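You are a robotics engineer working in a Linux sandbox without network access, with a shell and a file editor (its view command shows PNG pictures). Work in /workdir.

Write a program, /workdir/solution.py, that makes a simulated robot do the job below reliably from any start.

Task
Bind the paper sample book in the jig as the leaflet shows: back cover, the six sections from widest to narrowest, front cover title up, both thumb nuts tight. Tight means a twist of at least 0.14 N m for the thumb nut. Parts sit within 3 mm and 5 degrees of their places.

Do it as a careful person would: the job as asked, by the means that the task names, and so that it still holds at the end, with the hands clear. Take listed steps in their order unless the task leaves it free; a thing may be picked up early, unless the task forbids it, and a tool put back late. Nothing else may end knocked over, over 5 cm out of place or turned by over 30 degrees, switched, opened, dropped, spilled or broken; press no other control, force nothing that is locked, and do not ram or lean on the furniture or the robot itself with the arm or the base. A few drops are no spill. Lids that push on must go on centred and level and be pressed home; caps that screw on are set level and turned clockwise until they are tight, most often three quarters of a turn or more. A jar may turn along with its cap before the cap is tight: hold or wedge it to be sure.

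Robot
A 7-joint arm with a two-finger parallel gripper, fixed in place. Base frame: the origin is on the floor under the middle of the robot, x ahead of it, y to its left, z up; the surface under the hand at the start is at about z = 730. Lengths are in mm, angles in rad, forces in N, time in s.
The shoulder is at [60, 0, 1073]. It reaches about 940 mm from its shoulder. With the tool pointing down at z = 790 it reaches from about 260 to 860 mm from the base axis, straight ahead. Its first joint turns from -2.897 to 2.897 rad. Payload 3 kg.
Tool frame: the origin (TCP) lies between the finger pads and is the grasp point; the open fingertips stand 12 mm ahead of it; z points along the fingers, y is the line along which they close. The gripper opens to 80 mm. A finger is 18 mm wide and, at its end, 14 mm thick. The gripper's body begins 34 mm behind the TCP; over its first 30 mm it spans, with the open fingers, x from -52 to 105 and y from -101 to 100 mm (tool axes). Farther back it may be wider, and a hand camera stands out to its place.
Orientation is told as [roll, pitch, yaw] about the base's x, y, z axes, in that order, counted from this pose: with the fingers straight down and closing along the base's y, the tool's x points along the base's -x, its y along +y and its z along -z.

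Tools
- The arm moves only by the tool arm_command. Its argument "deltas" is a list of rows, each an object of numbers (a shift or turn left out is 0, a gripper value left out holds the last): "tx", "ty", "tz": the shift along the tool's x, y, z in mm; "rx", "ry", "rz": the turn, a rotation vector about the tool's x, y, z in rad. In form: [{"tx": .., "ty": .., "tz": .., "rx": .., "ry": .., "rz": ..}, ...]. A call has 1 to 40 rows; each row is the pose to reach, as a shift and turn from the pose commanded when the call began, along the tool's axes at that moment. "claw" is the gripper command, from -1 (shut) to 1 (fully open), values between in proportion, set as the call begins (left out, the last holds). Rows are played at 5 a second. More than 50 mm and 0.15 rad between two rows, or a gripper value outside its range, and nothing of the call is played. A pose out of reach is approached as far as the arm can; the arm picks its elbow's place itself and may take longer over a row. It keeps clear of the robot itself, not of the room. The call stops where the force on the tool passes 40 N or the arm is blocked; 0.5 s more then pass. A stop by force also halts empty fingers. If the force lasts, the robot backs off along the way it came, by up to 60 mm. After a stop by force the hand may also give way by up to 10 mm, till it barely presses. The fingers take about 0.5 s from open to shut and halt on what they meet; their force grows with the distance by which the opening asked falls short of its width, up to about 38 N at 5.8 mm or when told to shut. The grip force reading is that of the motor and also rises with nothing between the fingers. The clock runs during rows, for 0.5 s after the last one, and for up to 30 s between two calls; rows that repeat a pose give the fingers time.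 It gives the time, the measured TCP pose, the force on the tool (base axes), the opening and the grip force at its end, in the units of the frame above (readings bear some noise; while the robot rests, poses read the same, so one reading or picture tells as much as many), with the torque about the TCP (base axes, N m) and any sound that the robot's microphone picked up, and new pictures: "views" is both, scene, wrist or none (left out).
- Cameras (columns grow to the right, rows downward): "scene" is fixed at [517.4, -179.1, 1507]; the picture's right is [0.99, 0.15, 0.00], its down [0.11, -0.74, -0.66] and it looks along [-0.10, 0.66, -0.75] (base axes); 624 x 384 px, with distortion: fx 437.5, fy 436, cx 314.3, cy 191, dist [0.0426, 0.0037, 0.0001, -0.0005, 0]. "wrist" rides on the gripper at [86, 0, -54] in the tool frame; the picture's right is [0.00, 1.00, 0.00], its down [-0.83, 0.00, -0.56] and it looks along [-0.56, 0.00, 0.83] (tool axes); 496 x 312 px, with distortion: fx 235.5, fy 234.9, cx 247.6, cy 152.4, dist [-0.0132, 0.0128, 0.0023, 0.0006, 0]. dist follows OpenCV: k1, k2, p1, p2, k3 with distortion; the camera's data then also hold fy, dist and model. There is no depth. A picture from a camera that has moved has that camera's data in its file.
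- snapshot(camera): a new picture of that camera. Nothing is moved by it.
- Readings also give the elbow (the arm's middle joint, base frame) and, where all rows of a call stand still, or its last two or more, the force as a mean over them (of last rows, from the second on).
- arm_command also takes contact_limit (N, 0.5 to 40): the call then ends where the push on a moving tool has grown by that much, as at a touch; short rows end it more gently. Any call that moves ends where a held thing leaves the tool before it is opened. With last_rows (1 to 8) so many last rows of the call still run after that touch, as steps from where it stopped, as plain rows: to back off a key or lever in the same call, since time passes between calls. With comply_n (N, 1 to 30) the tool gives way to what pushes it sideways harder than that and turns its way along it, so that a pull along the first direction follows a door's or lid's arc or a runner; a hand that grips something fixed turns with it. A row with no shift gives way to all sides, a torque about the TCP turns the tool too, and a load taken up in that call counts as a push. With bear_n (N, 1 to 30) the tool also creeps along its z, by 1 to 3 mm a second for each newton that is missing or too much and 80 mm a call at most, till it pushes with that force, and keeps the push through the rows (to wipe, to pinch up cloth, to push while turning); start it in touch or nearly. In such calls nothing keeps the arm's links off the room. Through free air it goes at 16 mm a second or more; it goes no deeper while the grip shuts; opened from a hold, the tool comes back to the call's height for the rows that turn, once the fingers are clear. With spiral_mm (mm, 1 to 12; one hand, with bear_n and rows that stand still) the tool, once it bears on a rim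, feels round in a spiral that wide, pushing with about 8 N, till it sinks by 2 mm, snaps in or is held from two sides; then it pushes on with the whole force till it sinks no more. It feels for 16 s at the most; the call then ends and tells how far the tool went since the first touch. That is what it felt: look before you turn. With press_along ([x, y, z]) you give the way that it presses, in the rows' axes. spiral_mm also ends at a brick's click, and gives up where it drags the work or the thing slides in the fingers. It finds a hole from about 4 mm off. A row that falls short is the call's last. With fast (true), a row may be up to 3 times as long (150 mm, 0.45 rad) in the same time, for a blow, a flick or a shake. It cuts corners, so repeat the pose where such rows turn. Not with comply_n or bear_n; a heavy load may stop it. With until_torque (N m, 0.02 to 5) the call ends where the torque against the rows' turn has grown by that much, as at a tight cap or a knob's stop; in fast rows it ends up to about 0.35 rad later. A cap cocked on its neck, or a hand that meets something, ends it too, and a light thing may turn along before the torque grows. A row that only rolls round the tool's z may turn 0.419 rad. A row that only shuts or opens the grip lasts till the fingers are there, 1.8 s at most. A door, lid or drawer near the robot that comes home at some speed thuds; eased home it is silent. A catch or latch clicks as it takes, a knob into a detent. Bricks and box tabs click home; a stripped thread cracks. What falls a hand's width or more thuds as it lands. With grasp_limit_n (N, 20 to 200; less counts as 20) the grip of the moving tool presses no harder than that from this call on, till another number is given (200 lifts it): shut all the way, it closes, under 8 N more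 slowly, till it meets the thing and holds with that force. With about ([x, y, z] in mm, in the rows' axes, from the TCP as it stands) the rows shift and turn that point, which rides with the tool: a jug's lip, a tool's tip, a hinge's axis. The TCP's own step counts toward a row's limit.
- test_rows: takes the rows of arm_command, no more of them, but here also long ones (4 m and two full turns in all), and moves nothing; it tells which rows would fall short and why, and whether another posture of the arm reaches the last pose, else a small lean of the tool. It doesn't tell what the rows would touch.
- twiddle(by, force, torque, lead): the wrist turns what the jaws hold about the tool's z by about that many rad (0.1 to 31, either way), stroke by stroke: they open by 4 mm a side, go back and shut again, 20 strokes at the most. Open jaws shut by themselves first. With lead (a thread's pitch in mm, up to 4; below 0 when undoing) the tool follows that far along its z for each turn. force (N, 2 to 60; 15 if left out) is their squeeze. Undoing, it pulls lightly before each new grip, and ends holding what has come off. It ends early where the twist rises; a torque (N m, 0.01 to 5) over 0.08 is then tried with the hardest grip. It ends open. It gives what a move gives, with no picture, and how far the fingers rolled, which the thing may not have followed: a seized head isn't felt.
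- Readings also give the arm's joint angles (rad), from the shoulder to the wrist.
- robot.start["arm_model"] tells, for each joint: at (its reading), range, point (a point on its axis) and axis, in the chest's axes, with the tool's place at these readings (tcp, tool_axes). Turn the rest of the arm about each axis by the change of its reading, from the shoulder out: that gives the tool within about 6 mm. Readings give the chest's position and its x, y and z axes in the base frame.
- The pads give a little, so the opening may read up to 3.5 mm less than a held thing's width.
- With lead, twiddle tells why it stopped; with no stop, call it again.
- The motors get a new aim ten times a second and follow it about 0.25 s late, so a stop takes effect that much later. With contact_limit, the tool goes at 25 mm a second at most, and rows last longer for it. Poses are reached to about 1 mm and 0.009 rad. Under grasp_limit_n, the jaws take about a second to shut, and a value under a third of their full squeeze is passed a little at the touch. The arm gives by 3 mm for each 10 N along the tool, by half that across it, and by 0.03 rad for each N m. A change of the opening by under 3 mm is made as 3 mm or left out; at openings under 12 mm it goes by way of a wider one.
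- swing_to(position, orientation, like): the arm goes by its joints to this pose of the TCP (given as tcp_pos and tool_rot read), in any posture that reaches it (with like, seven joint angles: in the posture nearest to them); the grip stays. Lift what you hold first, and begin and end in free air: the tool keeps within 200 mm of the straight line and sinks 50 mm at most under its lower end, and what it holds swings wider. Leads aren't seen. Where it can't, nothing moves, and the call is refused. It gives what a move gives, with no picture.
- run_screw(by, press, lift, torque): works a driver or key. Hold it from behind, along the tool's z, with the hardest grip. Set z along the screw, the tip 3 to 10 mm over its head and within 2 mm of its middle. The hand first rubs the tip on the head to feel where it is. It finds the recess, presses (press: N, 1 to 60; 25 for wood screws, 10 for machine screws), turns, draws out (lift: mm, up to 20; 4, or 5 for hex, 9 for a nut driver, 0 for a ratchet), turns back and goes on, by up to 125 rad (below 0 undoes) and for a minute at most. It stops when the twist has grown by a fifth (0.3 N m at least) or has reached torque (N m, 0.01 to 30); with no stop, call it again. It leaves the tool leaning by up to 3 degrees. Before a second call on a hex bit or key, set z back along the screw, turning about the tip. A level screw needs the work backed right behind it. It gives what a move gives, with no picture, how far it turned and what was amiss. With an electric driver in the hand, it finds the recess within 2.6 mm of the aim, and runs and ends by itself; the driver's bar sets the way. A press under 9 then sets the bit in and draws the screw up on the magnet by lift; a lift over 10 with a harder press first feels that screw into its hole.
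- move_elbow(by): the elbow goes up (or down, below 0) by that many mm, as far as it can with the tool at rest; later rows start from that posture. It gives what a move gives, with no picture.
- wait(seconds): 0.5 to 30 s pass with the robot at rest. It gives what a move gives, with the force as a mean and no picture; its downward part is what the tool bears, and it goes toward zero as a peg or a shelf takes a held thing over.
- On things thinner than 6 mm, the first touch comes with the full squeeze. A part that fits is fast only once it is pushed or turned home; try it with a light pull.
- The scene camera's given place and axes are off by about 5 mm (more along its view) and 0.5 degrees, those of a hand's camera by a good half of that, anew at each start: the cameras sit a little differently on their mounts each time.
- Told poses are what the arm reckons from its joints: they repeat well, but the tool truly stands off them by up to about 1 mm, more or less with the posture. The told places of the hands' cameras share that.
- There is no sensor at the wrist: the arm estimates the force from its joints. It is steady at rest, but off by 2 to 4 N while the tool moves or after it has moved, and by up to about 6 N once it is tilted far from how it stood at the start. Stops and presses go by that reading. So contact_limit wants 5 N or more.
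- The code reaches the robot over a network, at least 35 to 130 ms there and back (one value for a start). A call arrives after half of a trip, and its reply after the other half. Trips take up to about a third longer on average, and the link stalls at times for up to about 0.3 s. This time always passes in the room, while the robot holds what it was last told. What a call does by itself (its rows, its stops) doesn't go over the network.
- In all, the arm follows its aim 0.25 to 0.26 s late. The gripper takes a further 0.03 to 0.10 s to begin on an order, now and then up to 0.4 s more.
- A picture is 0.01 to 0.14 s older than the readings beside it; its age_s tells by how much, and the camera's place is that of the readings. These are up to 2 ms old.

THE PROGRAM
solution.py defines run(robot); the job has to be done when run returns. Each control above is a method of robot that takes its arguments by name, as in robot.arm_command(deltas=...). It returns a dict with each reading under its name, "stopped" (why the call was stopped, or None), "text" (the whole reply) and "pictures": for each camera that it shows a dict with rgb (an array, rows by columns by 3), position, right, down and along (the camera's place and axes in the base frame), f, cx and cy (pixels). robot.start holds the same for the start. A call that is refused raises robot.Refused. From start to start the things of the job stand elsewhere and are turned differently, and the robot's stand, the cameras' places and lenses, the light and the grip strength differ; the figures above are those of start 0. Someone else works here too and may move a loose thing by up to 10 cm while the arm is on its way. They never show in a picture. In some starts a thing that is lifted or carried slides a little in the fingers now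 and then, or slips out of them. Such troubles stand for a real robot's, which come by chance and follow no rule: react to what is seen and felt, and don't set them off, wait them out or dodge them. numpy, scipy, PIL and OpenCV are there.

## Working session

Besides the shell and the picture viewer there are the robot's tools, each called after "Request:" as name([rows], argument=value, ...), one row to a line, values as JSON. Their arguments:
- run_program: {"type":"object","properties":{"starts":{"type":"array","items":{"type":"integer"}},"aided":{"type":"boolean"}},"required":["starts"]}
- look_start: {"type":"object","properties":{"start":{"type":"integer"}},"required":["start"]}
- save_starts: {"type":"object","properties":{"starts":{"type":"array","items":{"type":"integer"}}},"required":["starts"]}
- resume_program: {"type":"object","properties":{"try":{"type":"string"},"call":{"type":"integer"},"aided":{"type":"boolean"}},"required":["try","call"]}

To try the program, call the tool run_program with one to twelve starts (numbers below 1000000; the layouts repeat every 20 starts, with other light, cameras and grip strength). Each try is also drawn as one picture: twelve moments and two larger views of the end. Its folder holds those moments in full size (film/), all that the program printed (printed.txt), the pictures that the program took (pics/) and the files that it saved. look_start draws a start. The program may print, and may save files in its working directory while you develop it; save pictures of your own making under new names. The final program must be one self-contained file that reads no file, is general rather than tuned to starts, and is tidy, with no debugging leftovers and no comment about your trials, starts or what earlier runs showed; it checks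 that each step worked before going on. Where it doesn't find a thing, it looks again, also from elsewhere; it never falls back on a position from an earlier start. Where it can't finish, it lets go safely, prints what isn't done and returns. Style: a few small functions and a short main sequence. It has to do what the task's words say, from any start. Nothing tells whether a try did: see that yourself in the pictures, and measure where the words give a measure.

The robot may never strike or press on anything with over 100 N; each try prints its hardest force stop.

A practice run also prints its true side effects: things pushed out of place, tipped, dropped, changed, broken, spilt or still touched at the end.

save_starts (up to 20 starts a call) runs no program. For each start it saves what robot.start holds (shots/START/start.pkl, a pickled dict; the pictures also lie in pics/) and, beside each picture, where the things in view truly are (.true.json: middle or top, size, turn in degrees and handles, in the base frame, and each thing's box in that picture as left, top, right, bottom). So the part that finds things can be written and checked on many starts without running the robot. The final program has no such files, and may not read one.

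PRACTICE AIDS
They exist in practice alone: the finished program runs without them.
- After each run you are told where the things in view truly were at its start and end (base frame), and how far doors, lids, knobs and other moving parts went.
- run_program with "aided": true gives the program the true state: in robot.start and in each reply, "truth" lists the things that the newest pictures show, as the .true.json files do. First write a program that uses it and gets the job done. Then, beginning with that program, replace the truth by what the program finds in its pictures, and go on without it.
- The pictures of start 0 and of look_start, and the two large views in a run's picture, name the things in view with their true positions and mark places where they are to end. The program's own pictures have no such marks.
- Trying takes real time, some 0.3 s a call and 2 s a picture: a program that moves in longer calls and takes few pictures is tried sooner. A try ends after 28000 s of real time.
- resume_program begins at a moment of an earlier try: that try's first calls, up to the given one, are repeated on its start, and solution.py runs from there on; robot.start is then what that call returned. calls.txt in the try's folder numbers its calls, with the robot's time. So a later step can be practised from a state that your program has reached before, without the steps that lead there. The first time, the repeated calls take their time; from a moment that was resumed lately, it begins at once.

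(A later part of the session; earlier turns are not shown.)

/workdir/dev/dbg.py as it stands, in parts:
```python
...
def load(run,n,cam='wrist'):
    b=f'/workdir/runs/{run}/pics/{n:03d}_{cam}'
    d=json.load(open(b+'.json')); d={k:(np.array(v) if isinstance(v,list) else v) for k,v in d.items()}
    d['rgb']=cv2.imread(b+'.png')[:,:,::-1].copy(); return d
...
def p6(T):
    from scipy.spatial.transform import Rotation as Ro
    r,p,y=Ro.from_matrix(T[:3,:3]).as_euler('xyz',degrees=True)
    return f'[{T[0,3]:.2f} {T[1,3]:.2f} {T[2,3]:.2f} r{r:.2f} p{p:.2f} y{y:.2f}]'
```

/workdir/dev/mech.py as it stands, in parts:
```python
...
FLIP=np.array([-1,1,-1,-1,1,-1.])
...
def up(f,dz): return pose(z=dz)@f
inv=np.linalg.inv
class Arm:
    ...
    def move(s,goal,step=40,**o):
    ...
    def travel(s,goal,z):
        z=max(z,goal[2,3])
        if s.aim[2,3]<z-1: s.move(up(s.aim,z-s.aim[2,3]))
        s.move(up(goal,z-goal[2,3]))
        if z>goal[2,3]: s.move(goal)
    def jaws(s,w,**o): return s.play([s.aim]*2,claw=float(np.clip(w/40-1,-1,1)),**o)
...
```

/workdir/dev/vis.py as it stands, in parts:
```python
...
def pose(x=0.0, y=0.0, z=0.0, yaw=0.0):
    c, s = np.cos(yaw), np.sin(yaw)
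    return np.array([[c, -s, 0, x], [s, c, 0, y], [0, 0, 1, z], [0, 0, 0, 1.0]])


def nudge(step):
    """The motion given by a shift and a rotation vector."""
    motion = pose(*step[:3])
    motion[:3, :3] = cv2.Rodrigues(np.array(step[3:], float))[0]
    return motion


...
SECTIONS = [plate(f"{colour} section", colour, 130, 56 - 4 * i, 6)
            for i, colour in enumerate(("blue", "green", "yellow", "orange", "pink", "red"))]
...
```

View /workdir/v/a.png

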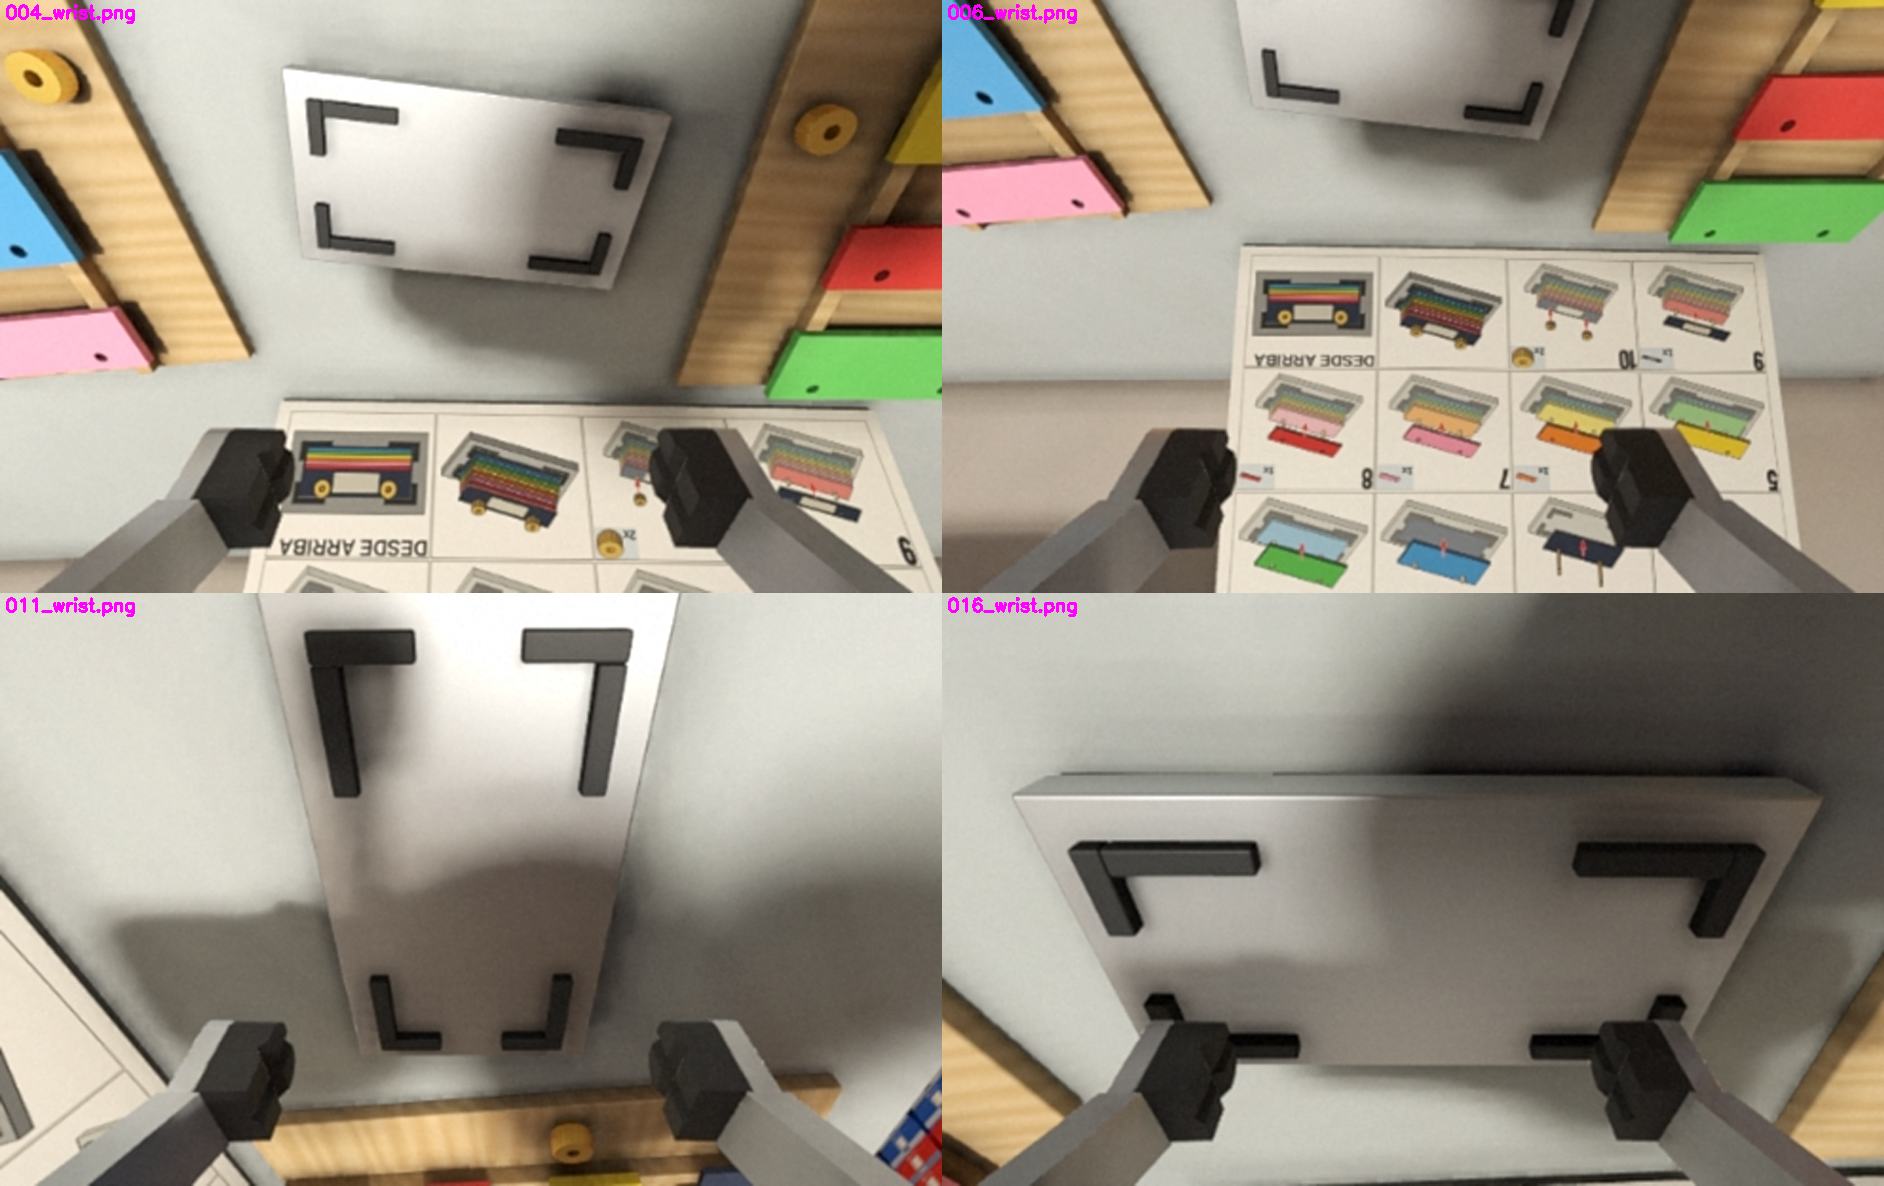

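View /workdir/v/b.png

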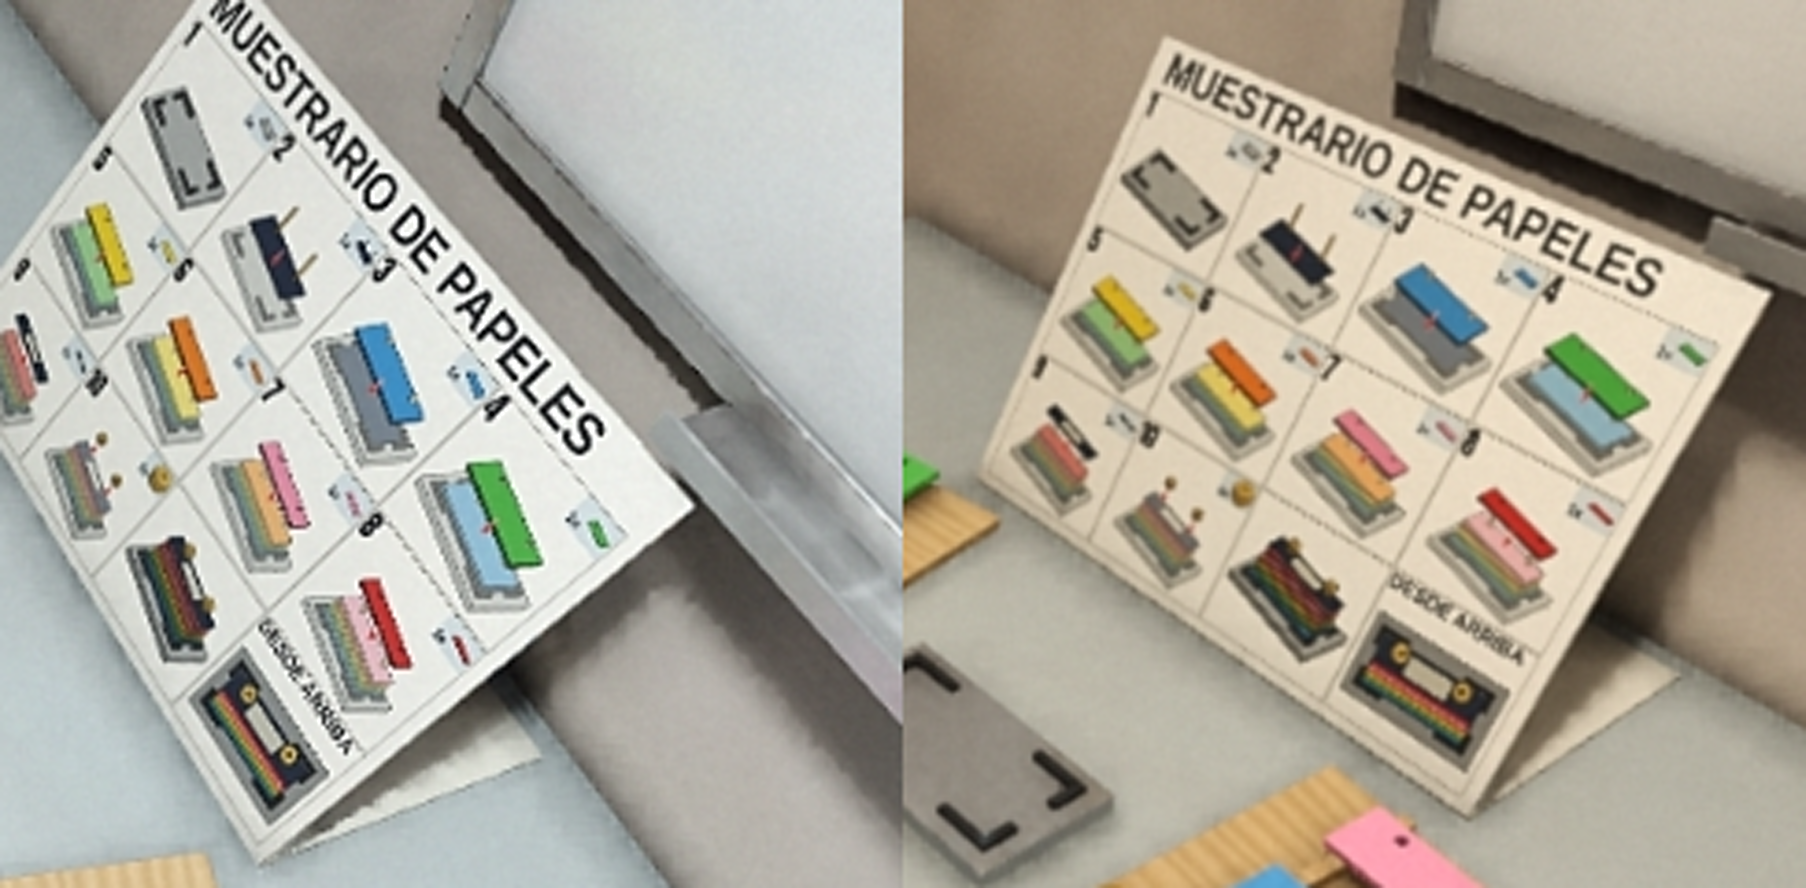

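```bash
cd /workdir; python3 - <<'E'
import json,numpy as np,pickle
for s in range(20):
    T=json.load(open(f'shots/{s}/pics/000_scene.true.json'))['things']
    d=pickle.load(open(f'shots/{s}/start.pkl','rb'))
    if s==0: print(d.keys()); print(d['arm_model'])
    am=d['arm_model']
    t={x['name'].split()[0]:x for x in T}
    sh=np.array([60,0])
    print(s,d.get('chest_position',d.get('chest position')),d['tcp_pos'],' '.join(f"{k} {np.hypot(*(np.array(t[k]['centre'][:2])-sh)):.0f}/{np.hypot(*t[k]['centre'][:2]):.0f}" for k in ('green','pink','back','orange','binding')))
E
```

```text
dict_keys(['stopped', 'text', 'time', 'tcp_pos', 'tool_rot', 'force', 'wrist_torque', 'gripper_width', 'grip_force', 'joint angles', 'elbow', 'chest position', 'chest axes', 'pictures', 'arm_model'])
{'at': [1.18298, -0.10437, 0.02321, 2.21622, 0.00262, 1.02992, 1.20498], 'range': [[-2.86234, 2.86234], [-1.72788, 1.72788], [-2.86234, 2.86234], [0.10472, 3.03687], [-2.86234, 2.86234], [-0.57596, 3.12414], [-3.64774, 2.07694]], 'point': [[60.0, 0.0, 0.0], [60.0, 0.0, 0.0], [47.6, -30.5, 314.3], [76.8, 46.2, 322.9], [209.6, 393.3, 195.8], [209.6, 393.3, 195.8], [241.1, 475.4, 88.7]], 'axis': [[0.0, 0.0, 1.0], [-0.9257, 0.3782, 0.0], [-0.0394, -0.0964, 0.9946], [-0.9342, 0.3567, -0.0024], [0.3069, 0.8003, -0.5151], [-0.9338, 0.3579, -0.0002], [0.0001, -0.0004, -1.0]], 'slides': [False, False, False, False, False, False, False], 'tcp': [241.1, 475.4, -11.3], 'tool_axes': [[-1.0, 0.0002, -0.0001], [0.0002, 1.0, -0.0004], [0.0001, -0.0004, -1.0]]}
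0 [-0.1, 0.0, 1072.8] [241.2, 475.4, 1061.5] green 796/816 pink 702/753 back 598/608 orange 492/547 binding 609/645
1 [-0.1, -0.1, 1073.0] [200.2, 399.0, 1017.5] green 843/863 pink 736/785 back 664/673 orange 511/562 binding 672/705
2 [-0.1, 0.0, 1073.1] [365.7, 319.1, 1061.6] green 869/895 pink 808/860 back 676/693 orange 585/639 binding 691/730
3 [0.0, -0.0, 1073.0] [71.2, 491.3, 1074.1] green 787/809 pink 724/777 back 567/583 orange 515/571 binding 579/619
4 [-0.1, 0.0, 1072.9] [427.5, 205.7, 1001.9] green 852/866 pink 697/742 back 665/668 orange 471/517 binding 628/655
5 [-0.1, 0.0, 1072.9] [102.9, 473.0, 1000.6] green 802/822 pink 694/743 back 604/614 orange 482/536 binding 623/657
6 [0.2, -0.1, 1073.0] [421.9, -239.7, 1036.1] green 734/786 pink 641/699 back 555/599 orange 416/474 binding 521/580
7 [0.1, -0.1, 1073.1] [298.1, 463.6, 982.4] green 877/901 pink 823/875 back 652/672 orange 600/653 binding 691/730
8 [-0.1, 0.2, 1072.8] [420.5, 80.6, 1079.4] green 788/811 pink 726/779 back 575/590 orange 541/598 binding 592/631
9 [0.0, 0.2, 1073.0] [405.7, 59.8, 1058.6] green 872/889 pink 748/794 back 703/708 orange 535/586 binding 675/704
10 [0.2, 0.0, 1072.8] [249.8, -379.7, 989.4] green 812/868 pink 783/813 back 602/660 orange 559/587 binding 653/701
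11 [-0.2, 0.0, 1072.9] [347.4, 339.1, 1069.0] green 873/889 pink 753/803 back 663/671 orange 528/578 binding 661/693
12 [0.0, 0.0, 1073.0] [508.5, 173.9, 1037.6] green 759/777 pink 645/695 back 562/570 orange 422/475 binding 552/586
13 [0.1, -0.1, 1073.0] [242.3, 335.4, 999.9] green 809/826 pink 709/758 back 647/651 orange 495/548 binding 628/660
14 [0.1, -0.1, 1073.0] [-28.7, 489.6, 1048.0] green 841/855 pink 685/732 back 660/662 orange 464/508 binding 615/641
15 [-0.1, 0.2, 1073.2] [356.9, 124.9, 1074.9] green 838/859 pink 743/790 back 678/686 orange 522/572 binding 642/674
16 [-0.1, 0.1, 1073.1] [38.8, 530.2, 1016.3] green 853/873 pink 759/811 back 647/659 orange 533/585 binding 648/681
17 [-0.1, 0.1, 1072.9] [399.7, 309.3, 1039.5] green 725/747 pink 670/723 back 523/534 orange 444/498 binding 536/572
18 [-0.0, -0.1, 1073.0] [207.7, 355.2, 975.0] green 861/875 pink 676/722 back 680/683 orange 450/495 binding 624/649
19 [0.2, 0.1, 1073.0] [535.9, 38.0, 1045.5] green 836/852 pink 712/761 back 637/644 orange 485/535 binding 626/658
```

```bash
cd /workdir; cat > solution.py <<'E'
import sys, os, pickle
sys.path.insert(0,'/workdir/dev')
from mech import *
import vis, dbg
np.set_printoptions(precision=2,suppress=True,linewidth=200)
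def run(robot):
    a=Arm(robot)
    T={t['name'].split()[0]:t for t in robot.start['truth']}
    def tp(n,z): t=T[n]; return pose(*t['centre'][:2],z,np.radians(t['yaw']))
    def look():
        r=robot.snapshot(camera='wrist')
        for t in r['truth']: T[t['name'].split()[0]]=t
        print('   truth',[(t['name'][:6],t['centre'],t['yaw']) for t in r['truth']])
    a.jaws(50)
    for name,part,lean,mode in (('green',SECTIONS[1],0.6,'bear'),('pink',SECTIONS[4],0.35,'pos'),('green',SECTIONS[1],0.6,'pos')):
        g=tp(name,755)
        tip=g@pose(0,-part.width/2+12,0,-np.pi/2)
        hand=tip@nudge([0,0,0,0,lean,0])@pose(-9,0,12)
        a.travel(pose(*(tip[:3,0]*100))@up(hand,60),870)
        a.move(up(hand,25)); print(name,'over',p6(inv(a.aim)@a.hand),a.reply['force'],a.reply['joint angles']); look()
        a.move(up(hand,4),step=10); print(name,'over',p6(inv(a.aim)@a.hand),a.reply['force'],a.reply['joint angles'])
        a.move(up(hand,-5),step=0.7,contact_limit=5); print(' touch',p6(inv(hand)@a.hand),a.hand[2,3]-hand[2,3],a.reply['force']); look()
        goal=pose(*(tip[:3,0]*22))@a.aim
        if mode=='bear':
            down=(a.aim[:3,:3].T@[0,0,-1])*FLIP[:3]
            a.move(goal,step=4,bear_n=7,press_along=down.tolist())
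        else:
            a.move(up(a.aim,-1)); print(a.reply['force']); a.move(up(goal,-1),step=4)
        print(a.reply['text'][:600]); print(' at',p6(inv(tip)@a.hand@pose(9,0,-12))); look()
        a.aim=a.hand
        a.move(up(a.aim,30),step=10); look()
        a.move(pose(*(tip[:3,0]*100))@up(a.aim,60))
    a.travel(tp('binding',950)@pose(yaw=np.pi/2),0); look()
E
```

```text
(no output)
```

Request:
run_program(starts=[7], aided=true)

```text
start 7: the program ran to its end; ended at 59 s after 46 calls; force stops 0; side effects: none; picture: runs/007_start7/film.png
truly, at the start (base frame, mm): binding jig middle [495.0, 537.0, 739.0], turned -45.0 degrees; back cover middle [251.0, 623.0, 775.0], turned -37.0 degrees; blue paper section middle [694.0, 391.0, 752.0], turned -49.0 degrees; green paper section middle [391.0, 812.0, 752.0], turned -37.0 degrees; yellow paper section middle [302.0, 691.0, 752.0], turned -37.0 degrees; orange paper section middle [583.0, 295.0, 752.0], turned -49.0 degrees; pink paper section middle [754.0, 443.0, 752.0], turned -49.0 degrees; red paper section middle [346.0, 751.0, 752.0], turned -37.0 degrees; front cover middle [636.0, 341.0, 751.0], turned -49.0 degrees; thumb nut middle [386.0, 643.0, 745.0], turned -37.0 degrees; thumb nut middle [590.0, 428.0, 745.0], turned -49.0 degrees; left paper board middle [337.0, 704.0, 739.0], turned -37.0 degrees; right paper board middle [655.0, 383.0, 739.0], turned -49.0 degrees
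truly, at the end (base frame, mm): binding jig middle [495.0, 537.0, 739.0], turned -45.0 degrees; back cover middle [251.0, 623.0, 775.0], turned -37.0 degrees; blue paper section middle [694.0, 391.0, 752.0], turned -49.0 degrees; green paper section middle [369.0, 781.0, 752.0], turned -37.0 degrees; yellow paper section middle [302.0, 691.0, 752.0], turned -37.0 degrees; orange paper section middle [583.0, 295.0, 752.0], turned -49.0 degrees; pink paper section middle [739.0, 429.0, 752.0], turned -49.0 degrees; red paper section middle [342.0, 746.0, 752.0], turned -37.0 degrees; front cover middle [636.0, 341.0, 751.0], turned -49.0 degrees; thumb nut middle [386.0, 643.0, 745.0], turned -37.0 degrees; thumb nut middle [590.0, 428.0, 745.0], turned -49.0 degrees; sample book leaflet middle [696.0, 739.0, 863.0], turned -45.0 degrees; right paper board middle [655.0, 383.0, 739.0], turned -49.0 degrees; left paper board middle [337.0, 704.0, 739.0], turned -37.0 degrees
], -49.0), ('pink p', [739.0, 429.0, 752.0], -49.0), ('red pa', [346.0, 751.0, 752.0], -37.0), ('front ', [636.0, 341.0, 751.0], -49.0), ('thumb ', [386.0, 643.0, 745.0], -37.0), ('thumb ', [590.0, 428.0, 745.0], -49.0), ('left p', [337.0, 704.0, 739.0], -37.0), ('sample', [696.0, 739.0, 863.0], -45.0)]
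[-0.4, 3.2, 2.2]
time: 47.9
tcp_pos: [358.4, 765.7, 770.4]
tool_rot: [0.0, 0.592, -2.218]
force: [0.6, 4.0, 1.2]
wrist_torque: [-0.1, 0.14, -0.13]
gripper_width: 50.0
grip_force: 0.1
joint angles: [0.963, 1.18, 0.305, 1.187, -1.1, 0.363, -2.101]
elbow: [224.1, 279.2, 1120.1]
joints allow a turn about the tool's z of: [5.236, -1.571]
chest position: [0.1, -0.2, 1073.1]
chest axes: [[1.0, 0.0, 0.0], [0.0, 1.0, 0.0001], [0.0, -0.0001, 1.0]]
 at [21.77 0.58 0.42 r-0.00 p33.92 y-0.08]
   truth [('bindin', [495.0, 537.0, 739.0], -45.0), ('back c', [251.0, 623.0, 775.0], -37.0), ('blue p', [694.0, 391.0, 752.0], -49.0), ('green ', [369.0, 781.0, 752.0], -37.0), ('yellow', [302.0, 691.0, 752.0], -37.0), ('orange', [583.0, 295.0, 752.0], -49.0), ('pink p', [739.0, 429.0, 752.0], -49.0), ('red pa', [342.0, 746.0, 752.0], -37.0), ('front ', [636.0, 341.0, 751.0], -49.0), ('thumb ', [386.0, 643.0, 745.0], -37.0), ('thumb ', [590.0, 428.0, 745.0], -49.0), ('left p', [337.0, 704.0, 739.0], -37.0), ('sample', [696.0, 739.0, 863.0], -45.0)]
   truth [('bindin', [495.0, 537.0, 739.0], -45.0), ('back c', [251.0, 623.0, 775.0], -37.0), ('blue p', [694.0, 391.0, 752.0], -49.0), ('green ', [369.0, 781.0, 752.0], -37.0), ('yellow', [302.0, 691.0, 752.0], -37.0), ('orange', [583.0, 295.0, 752.0], -49.0), ('pink p', [739.0, 429.0, 752.0], -49.0), ('red pa', [342.0, 746.0, 752.0], -37.0), ('front ', [636.0, 341.0, 751.0], -49.0), ('thumb ', [386.0, 643.0, 745.0], -37.0), ('thumb ', [590.0, 428.0, 745.0], -49.0), ('left p', [337.0, 704.0, 739.0], -37.0), ('sample', [696.0, 739.0, 863.0], -45.0)]
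   truth [('bindin', [495.0, 537.0, 739.0], -45.0), ('back c', [251.0, 623.0, 775.0], -37.0), ('blue p', [694.0, 391.0, 752.0], -49.0), ('green ', [369.0, 781.0, 752.0], -37.0), ('yellow', [302.0, 691.0, 752.0], -37.0), ('orange', [583.0, 295.0, 752.0], -49.0), ('pink p', [739.0, 429.0, 752.0], -49.0), ('red pa', [342.0, 746.0, 752.0], -37.0), ('front ', [636.0, 341.0, 751.0], -49.0), ('thumb ', [386.0, 643.0, 745.0], -37.0), ('thumb ', [590.0, 428.0, 745.0], -49.0), ('sample', [696.0, 739.0, 863.0], -45.0), ('right ', [655.0, 383.0, 739.0], -49.0), ('left p', [337.0, 704.0, 739.0], -37.0)]
```

```bash
cd /workdir; grep -v truth runs/007_start7/printed.txt | cut -c1-220; grep truth runs/007_start7/printed.txt | python3 -c "
import sys
for l in sys.stdin:
    t=eval(l.strip()[6:]); print([x for x in t if x[0][:3] in('gre','pin','red')])"; ls runs/007_start7/pics runs/007_start7/film; cat runs/007_start7/calls.txt | cut -c1-150 | head -50
```

```text
green over [0.08 -0.33 0.19 r0.12 p-0.17 y0.07] [-0.6, 0.4, -0.8] [0.983, 1.302, 0.372, 0.922, -0.949, 0.482, -2.33]
green over [-0.49 -0.69 0.17 r0.12 p0.00 y0.07] [-1.6, 1.0, -0.3] [0.997, 1.361, 0.363, 0.862, -0.948, 0.469, -2.337]
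   STOP stopped in row 11: the force on the tool changed by as much as was asked; the commanded pose now lies on the row's line, as far along as the tool got
 touch [-0.63 -0.39 0.19 r0.01 p0.11 y-0.02] 0.5141903605285734 [-2.0, 0.6, 0.5]
time: 17.8
tcp_pos: [370.6, 785.9, 770.3]
tool_rot: [0.0, 0.611, -2.216]
force: [0.8, 5.4, 6.3]
wrist_torque: [-0.23, -0.24, -0.08]
gripper_width: 50.0
grip_force: 0.1
joint angles: [0.991, 1.267, 0.302, 1.035, -1.012, 0.386, -2.206]
elbow: [217.9, 285.0, 1092.1]
joints allow a turn about the tool's z of: [5.236, -1.396]
chest position: [-0.0, -0.2, 1073.1]
chest axes: [[1.0, 0.0, 0.0001], [0.0, 1.0, 0.0001], [-0.0001, -0.0001, 1.0]]
 at [19.61 -0.58 0.31 r0.00 p35.01 y0.03]
pink over [4.27 1.22 -3.82 r-0.00 p-0.57 y0.00] [-0.5, -0.2, -1.3] [0.213, 1.201, 0.529, 1.131, -0.665, 0.62, -3.014]
pink over [3.04 0.60 -2.79 r-0.00 p-0.34 y0.00] [-1.3, 0.3, 3.4] [0.227, 1.246, 0.518, 1.098, -0.67, 0.602, -3.018]
   STOP stopped in row 5: the force on the tool changed by as much as was asked; the commanded pose now lies on the row's line, as far along as the tool got
 touch [1.90 0.62 1.16 r-0.00 p-0.46 y0.00] 0.4414471787323464 [-1.4, 0.0, 2.7]
[-1.3, 0.6, 3.7]
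time: 33.1
tcp_pos: [733.7, 424.1, 769.5]
tool_rot: [0.0, 0.344, -2.426]
force: [0.0, 2.3, 2.2]
wrist_torque: [-0.01, 0.25, -0.09]
gripper_width: 50.0
grip_force: 0.0
joint angles: [0.183, 1.168, 0.506, 1.257, -0.696, 0.532, -2.971]
elbow: [365.9, 97.0, 1131.0]
joints allow a turn about the tool's z of: [5.76, -0.698]
chest position: [-0.0, -0.1, 1073.1]
chest axes: [[1.0, 0.0, 0.0001], [0.0, 1.0, 0.0], [-0.0001, 0.0, 1.0]]
 at [24.15 0.95 0.17 r0.00 p19.71 y0.00]
green over [0.94 0.05 -2.24 r0.13 p-0.69 y-0.02] [-1.7, 1.3, -1.1] [0.948, 1.216, 0.372, 1.084, -1.037, 0.44, -2.222]
green over [0.96 0.59 -1.87 r0.13 p-0.46 y-0.02] [-1.1, 1.8, 0.0] [0.96, 1.264, 0.354, 1.045, -1.044, 0.421, -2.213]
   STOP stopped in row 8: the force on the tool changed by as much as was asked; the commanded pose now lies on the row's line, as far along as the tool got
 touch [-0.14 0.25 0.40 r0.05 p-0.46 y-0.07] 0.4141903605285506 [-1.0, 2.4, 1.2]
[-0.4, 3.2, 2.2]
time: 47.9
tcp_pos: [358.4, 765.7, 770.4]
tool_rot: [0.0, 0.592, -2.218]
force: [0.6, 4.0, 1.2]
wrist_torque: [-0.1, 0.14, -0.13]
gripper_width: 50.0
grip_force: 0.1
joint angles: [0.963, 1.18, 0.305, 1.187, -1.1, 0.363, -2.101]
elbow: [224.1, 279.2, 1120.1]
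joints allow a turn about the tool's z of: [5.236, -1.571]
chest position: [0.1, -0.2, 1073.1]
chest axes: [[1.0, 0.0, 0.0], [0.0, 1.0, 0.0001], [0.0, -0.0001, 1.0]]
 at [21.77 0.58 0.42 r-0.00 p33.92 y-0.08]
[('green ', [391.0, 812.0, 752.0], -37.0), ('pink p', [754.0, 443.0, 752.0], -49.0), ('red pa', [346.0, 751.0, 752.0], -37.0)]
[('green ', [391.0, 812.0, 752.0], -37.0), ('pink p', [754.0, 443.0, 752.0], -49.0), ('red pa', [346.0, 751.0, 752.0], -37.0)]
[('green ', [380.0, 796.0, 752.0], -37.0), ('pink p', [754.0, 443.0, 752.0], -49.0), ('red pa', [346.0, 751.0, 752.0], -37.0)]
[('green ', [379.0, 794.0, 752.0], -37.0), ('pink p', [754.0, 443.0, 752.0], -49.0), ('red pa', [346.0, 751.0, 752.0], -37.0)]
[('green ', [379.0, 794.0, 752.0], -37.0), ('pink p', [754.0, 443.0, 752.0], -49.0), ('red pa', [346.0, 751.0, 752.0], -37.0)]
[('green ', [379.0, 794.0, 752.0], -37.0), ('pink p', [754.0, 443.0, 752.0], -49.0), ('red pa', [346.0, 751.0, 752.0], -37.0)]
[('green ', [379.0, 794.0, 752.0], -37.0), ('pink p', [739.0, 430.0, 752.0], -49.0), ('red pa', [346.0, 751.0, 752.0], -37.0)]
[('green ', [379.0, 794.0, 752.0], -37.0), ('pink p', [739.0, 429.0, 752.0], -49.0), ('red pa', [346.0, 751.0, 752.0], -37.0)]
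[('green ', [379.0, 794.0, 752.0], -37.0), ('pink p', [739.0, 429.0, 752.0], -49.0), ('red pa', [346.0, 751.0, 752.0], -37.0)]
[('green ', [379.0, 794.0, 752.0], -37.0), ('pink p', [739.0, 429.0, 752.0], -49.0), ('red pa', [346.0, 751.0, 752.0], -37.0)]
[('green ', [369.0, 781.0, 752.0], -37.0), ('pink p', [739.0, 429.0, 752.0], -49.0), ('red pa', [342.0, 746.0, 752.0], -37.0)]
[('green ', [369.0, 781.0, 752.0], -37.0), ('pink p', [739.0, 429.0, 752.0], -49.0), ('red pa', [342.0, 746.0, 752.0], -37.0)]
[('green ', [369.0, 781.0, 752.0], -37.0), ('pink p', [739.0, 429.0, 752.0], -49.0), ('red pa', [342.0, 746.0, 752.0], -37.0)]
runs/007_start7/film:
00_0s.png
01_6s.png
02_12s.png
03_18s.png
04_25s.png
05_31s.png
06_31s.png
07_36s.png
08_42s.png
09_48s.png
10_56s.png
11_59s.png

runs/007_start7/pics:
000_scene.json
000_scene.png
000_wrist.json
000_wrist.png
008_wrist.json
008_wrist.png
011_wrist.json
011_wrist.png
014_wrist.json
014_wrist.png
016_wrist.json
016_wrist.png
023_wrist.json
023_wrist.png
027_wrist.json
027_wrist.png
030_wrist.json
030_wrist.png
032_wrist.json
032_wrist.png
040_wrist.json
040_wrist.png
043_wrist.json
043_wrist.png
047_wrist.json
047_wrist.png
049_wrist.json
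049_wrist.png
055_wrist.json
055_wrist.png
1 1.1 s arm_command
2 5.8 s arm_command
3 9.8 s arm_command
4 10.7 s arm_command
5 12.0 s arm_command
6 12.0 s snapshot
7 13.2 s arm_command
8 16.0 s arm_command
9 16.0 s snapshot
10 17.8 s arm_command
11 17.8 s snapshot
12 19.0 s arm_command
13 19.0 s snapshot
14 20.2 s arm_command
15 20.9 s arm_command
16 24.9 s arm_command
17 26.6 s arm_command
18 27.9 s arm_command
19 27.9 s snapshot
20 29.1 s arm_command
21 30.6 s arm_command
22 30.6 s snapshot
23 31.4 s arm_command
24 33.1 s arm_command
25 33.2 s snapshot
26 34.4 s arm_command
27 34.4 s snapshot
28 35.7 s arm_command
29 36.5 s arm_command
30 39.6 s arm_command
31 40.6 s arm_command
32 41.9 s arm_command
33 41.9 s snapshot
34 43.2 s arm_command
35 45.4 s arm_command
36 45.4 s snapshot
37 46.2 s arm_command
38 47.9 s arm_command
39 48.0 s snapshot
40 49.1 s arm_command
41 49.2 s snapshot
42 50.5 s arm_command
43 51.6 s arm_command
44 56.2 s arm_command
45 58.8 s arm_command
46 58.8 s snapshot
```

View /workdir/runs/007_start7/film.png

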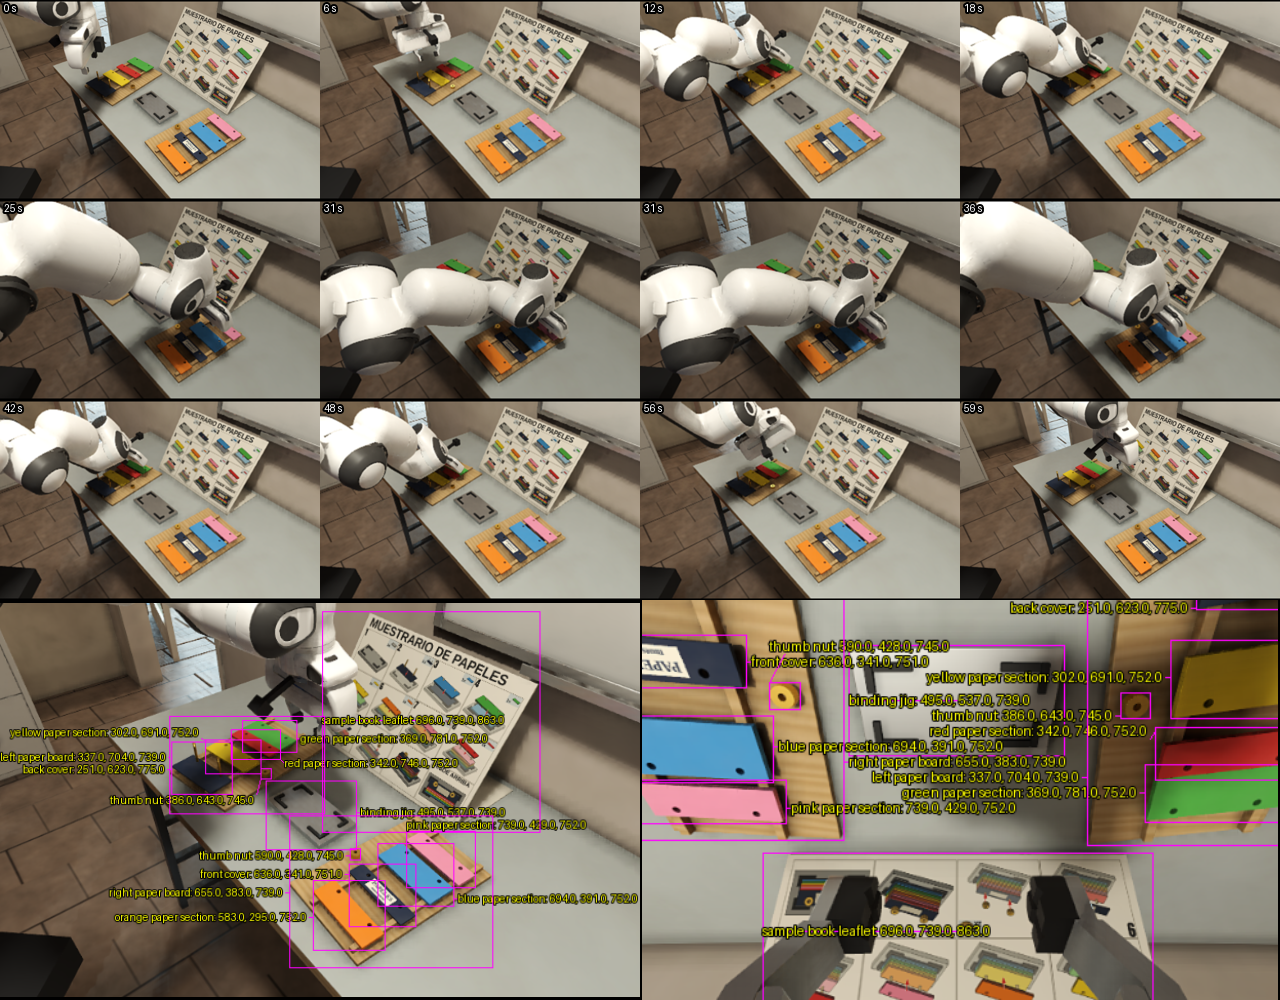

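```bash
cd /workdir; cat > solution.py <<'E'
import sys, os, pickle
sys.path.insert(0,'/workdir/dev')
from mech import *
import vis, dbg
np.set_printoptions(precision=2,suppress=True,linewidth=200)
def run(robot):
    a=Arm(robot)
    T={t['name'].split()[0]:t for t in robot.start['truth']}
    LOG=[]
    def tp(n,z): t=T[n]; return pose(*t['centre'][:2],z,np.radians(t['yaw']))
    def look(tag):
        r=robot.snapshot(camera='wrist')
        LOG.append((tag,r['pictures']['wrist'],a.hand,a.opening,r['truth']))
        for t in r['truth']: T[t['name'].split()[0]]=t
    def stand(p,back,z,lean=0):
        d=p[:2,3]-(60,0); r=min(np.hypot(*d)-back,760)
        return pose(60,0,z,np.arctan2(d[1],d[0]))@pose(r)@nudge([0,0,0,0,-lean,0])
    jig=tp('binding',744)
    a.move(stand(jig,130,1010,0.3)); look('overview')
    a.move(stand(jig,60,890)); look('binding')
    for yaw in (np.pi/2,np.pi,-np.pi/2):
        a.move(stand(jig,0,835)@pose(yaw=yaw)@pose(10)); look('cal')
    for n in ('back','green','pink','orange'):
        a.move(stand(tp(n,749),60,890)); look(n)
    pickle.dump(LOG,open('log.pkl','wb'))
E
```

```text
(no output)
```

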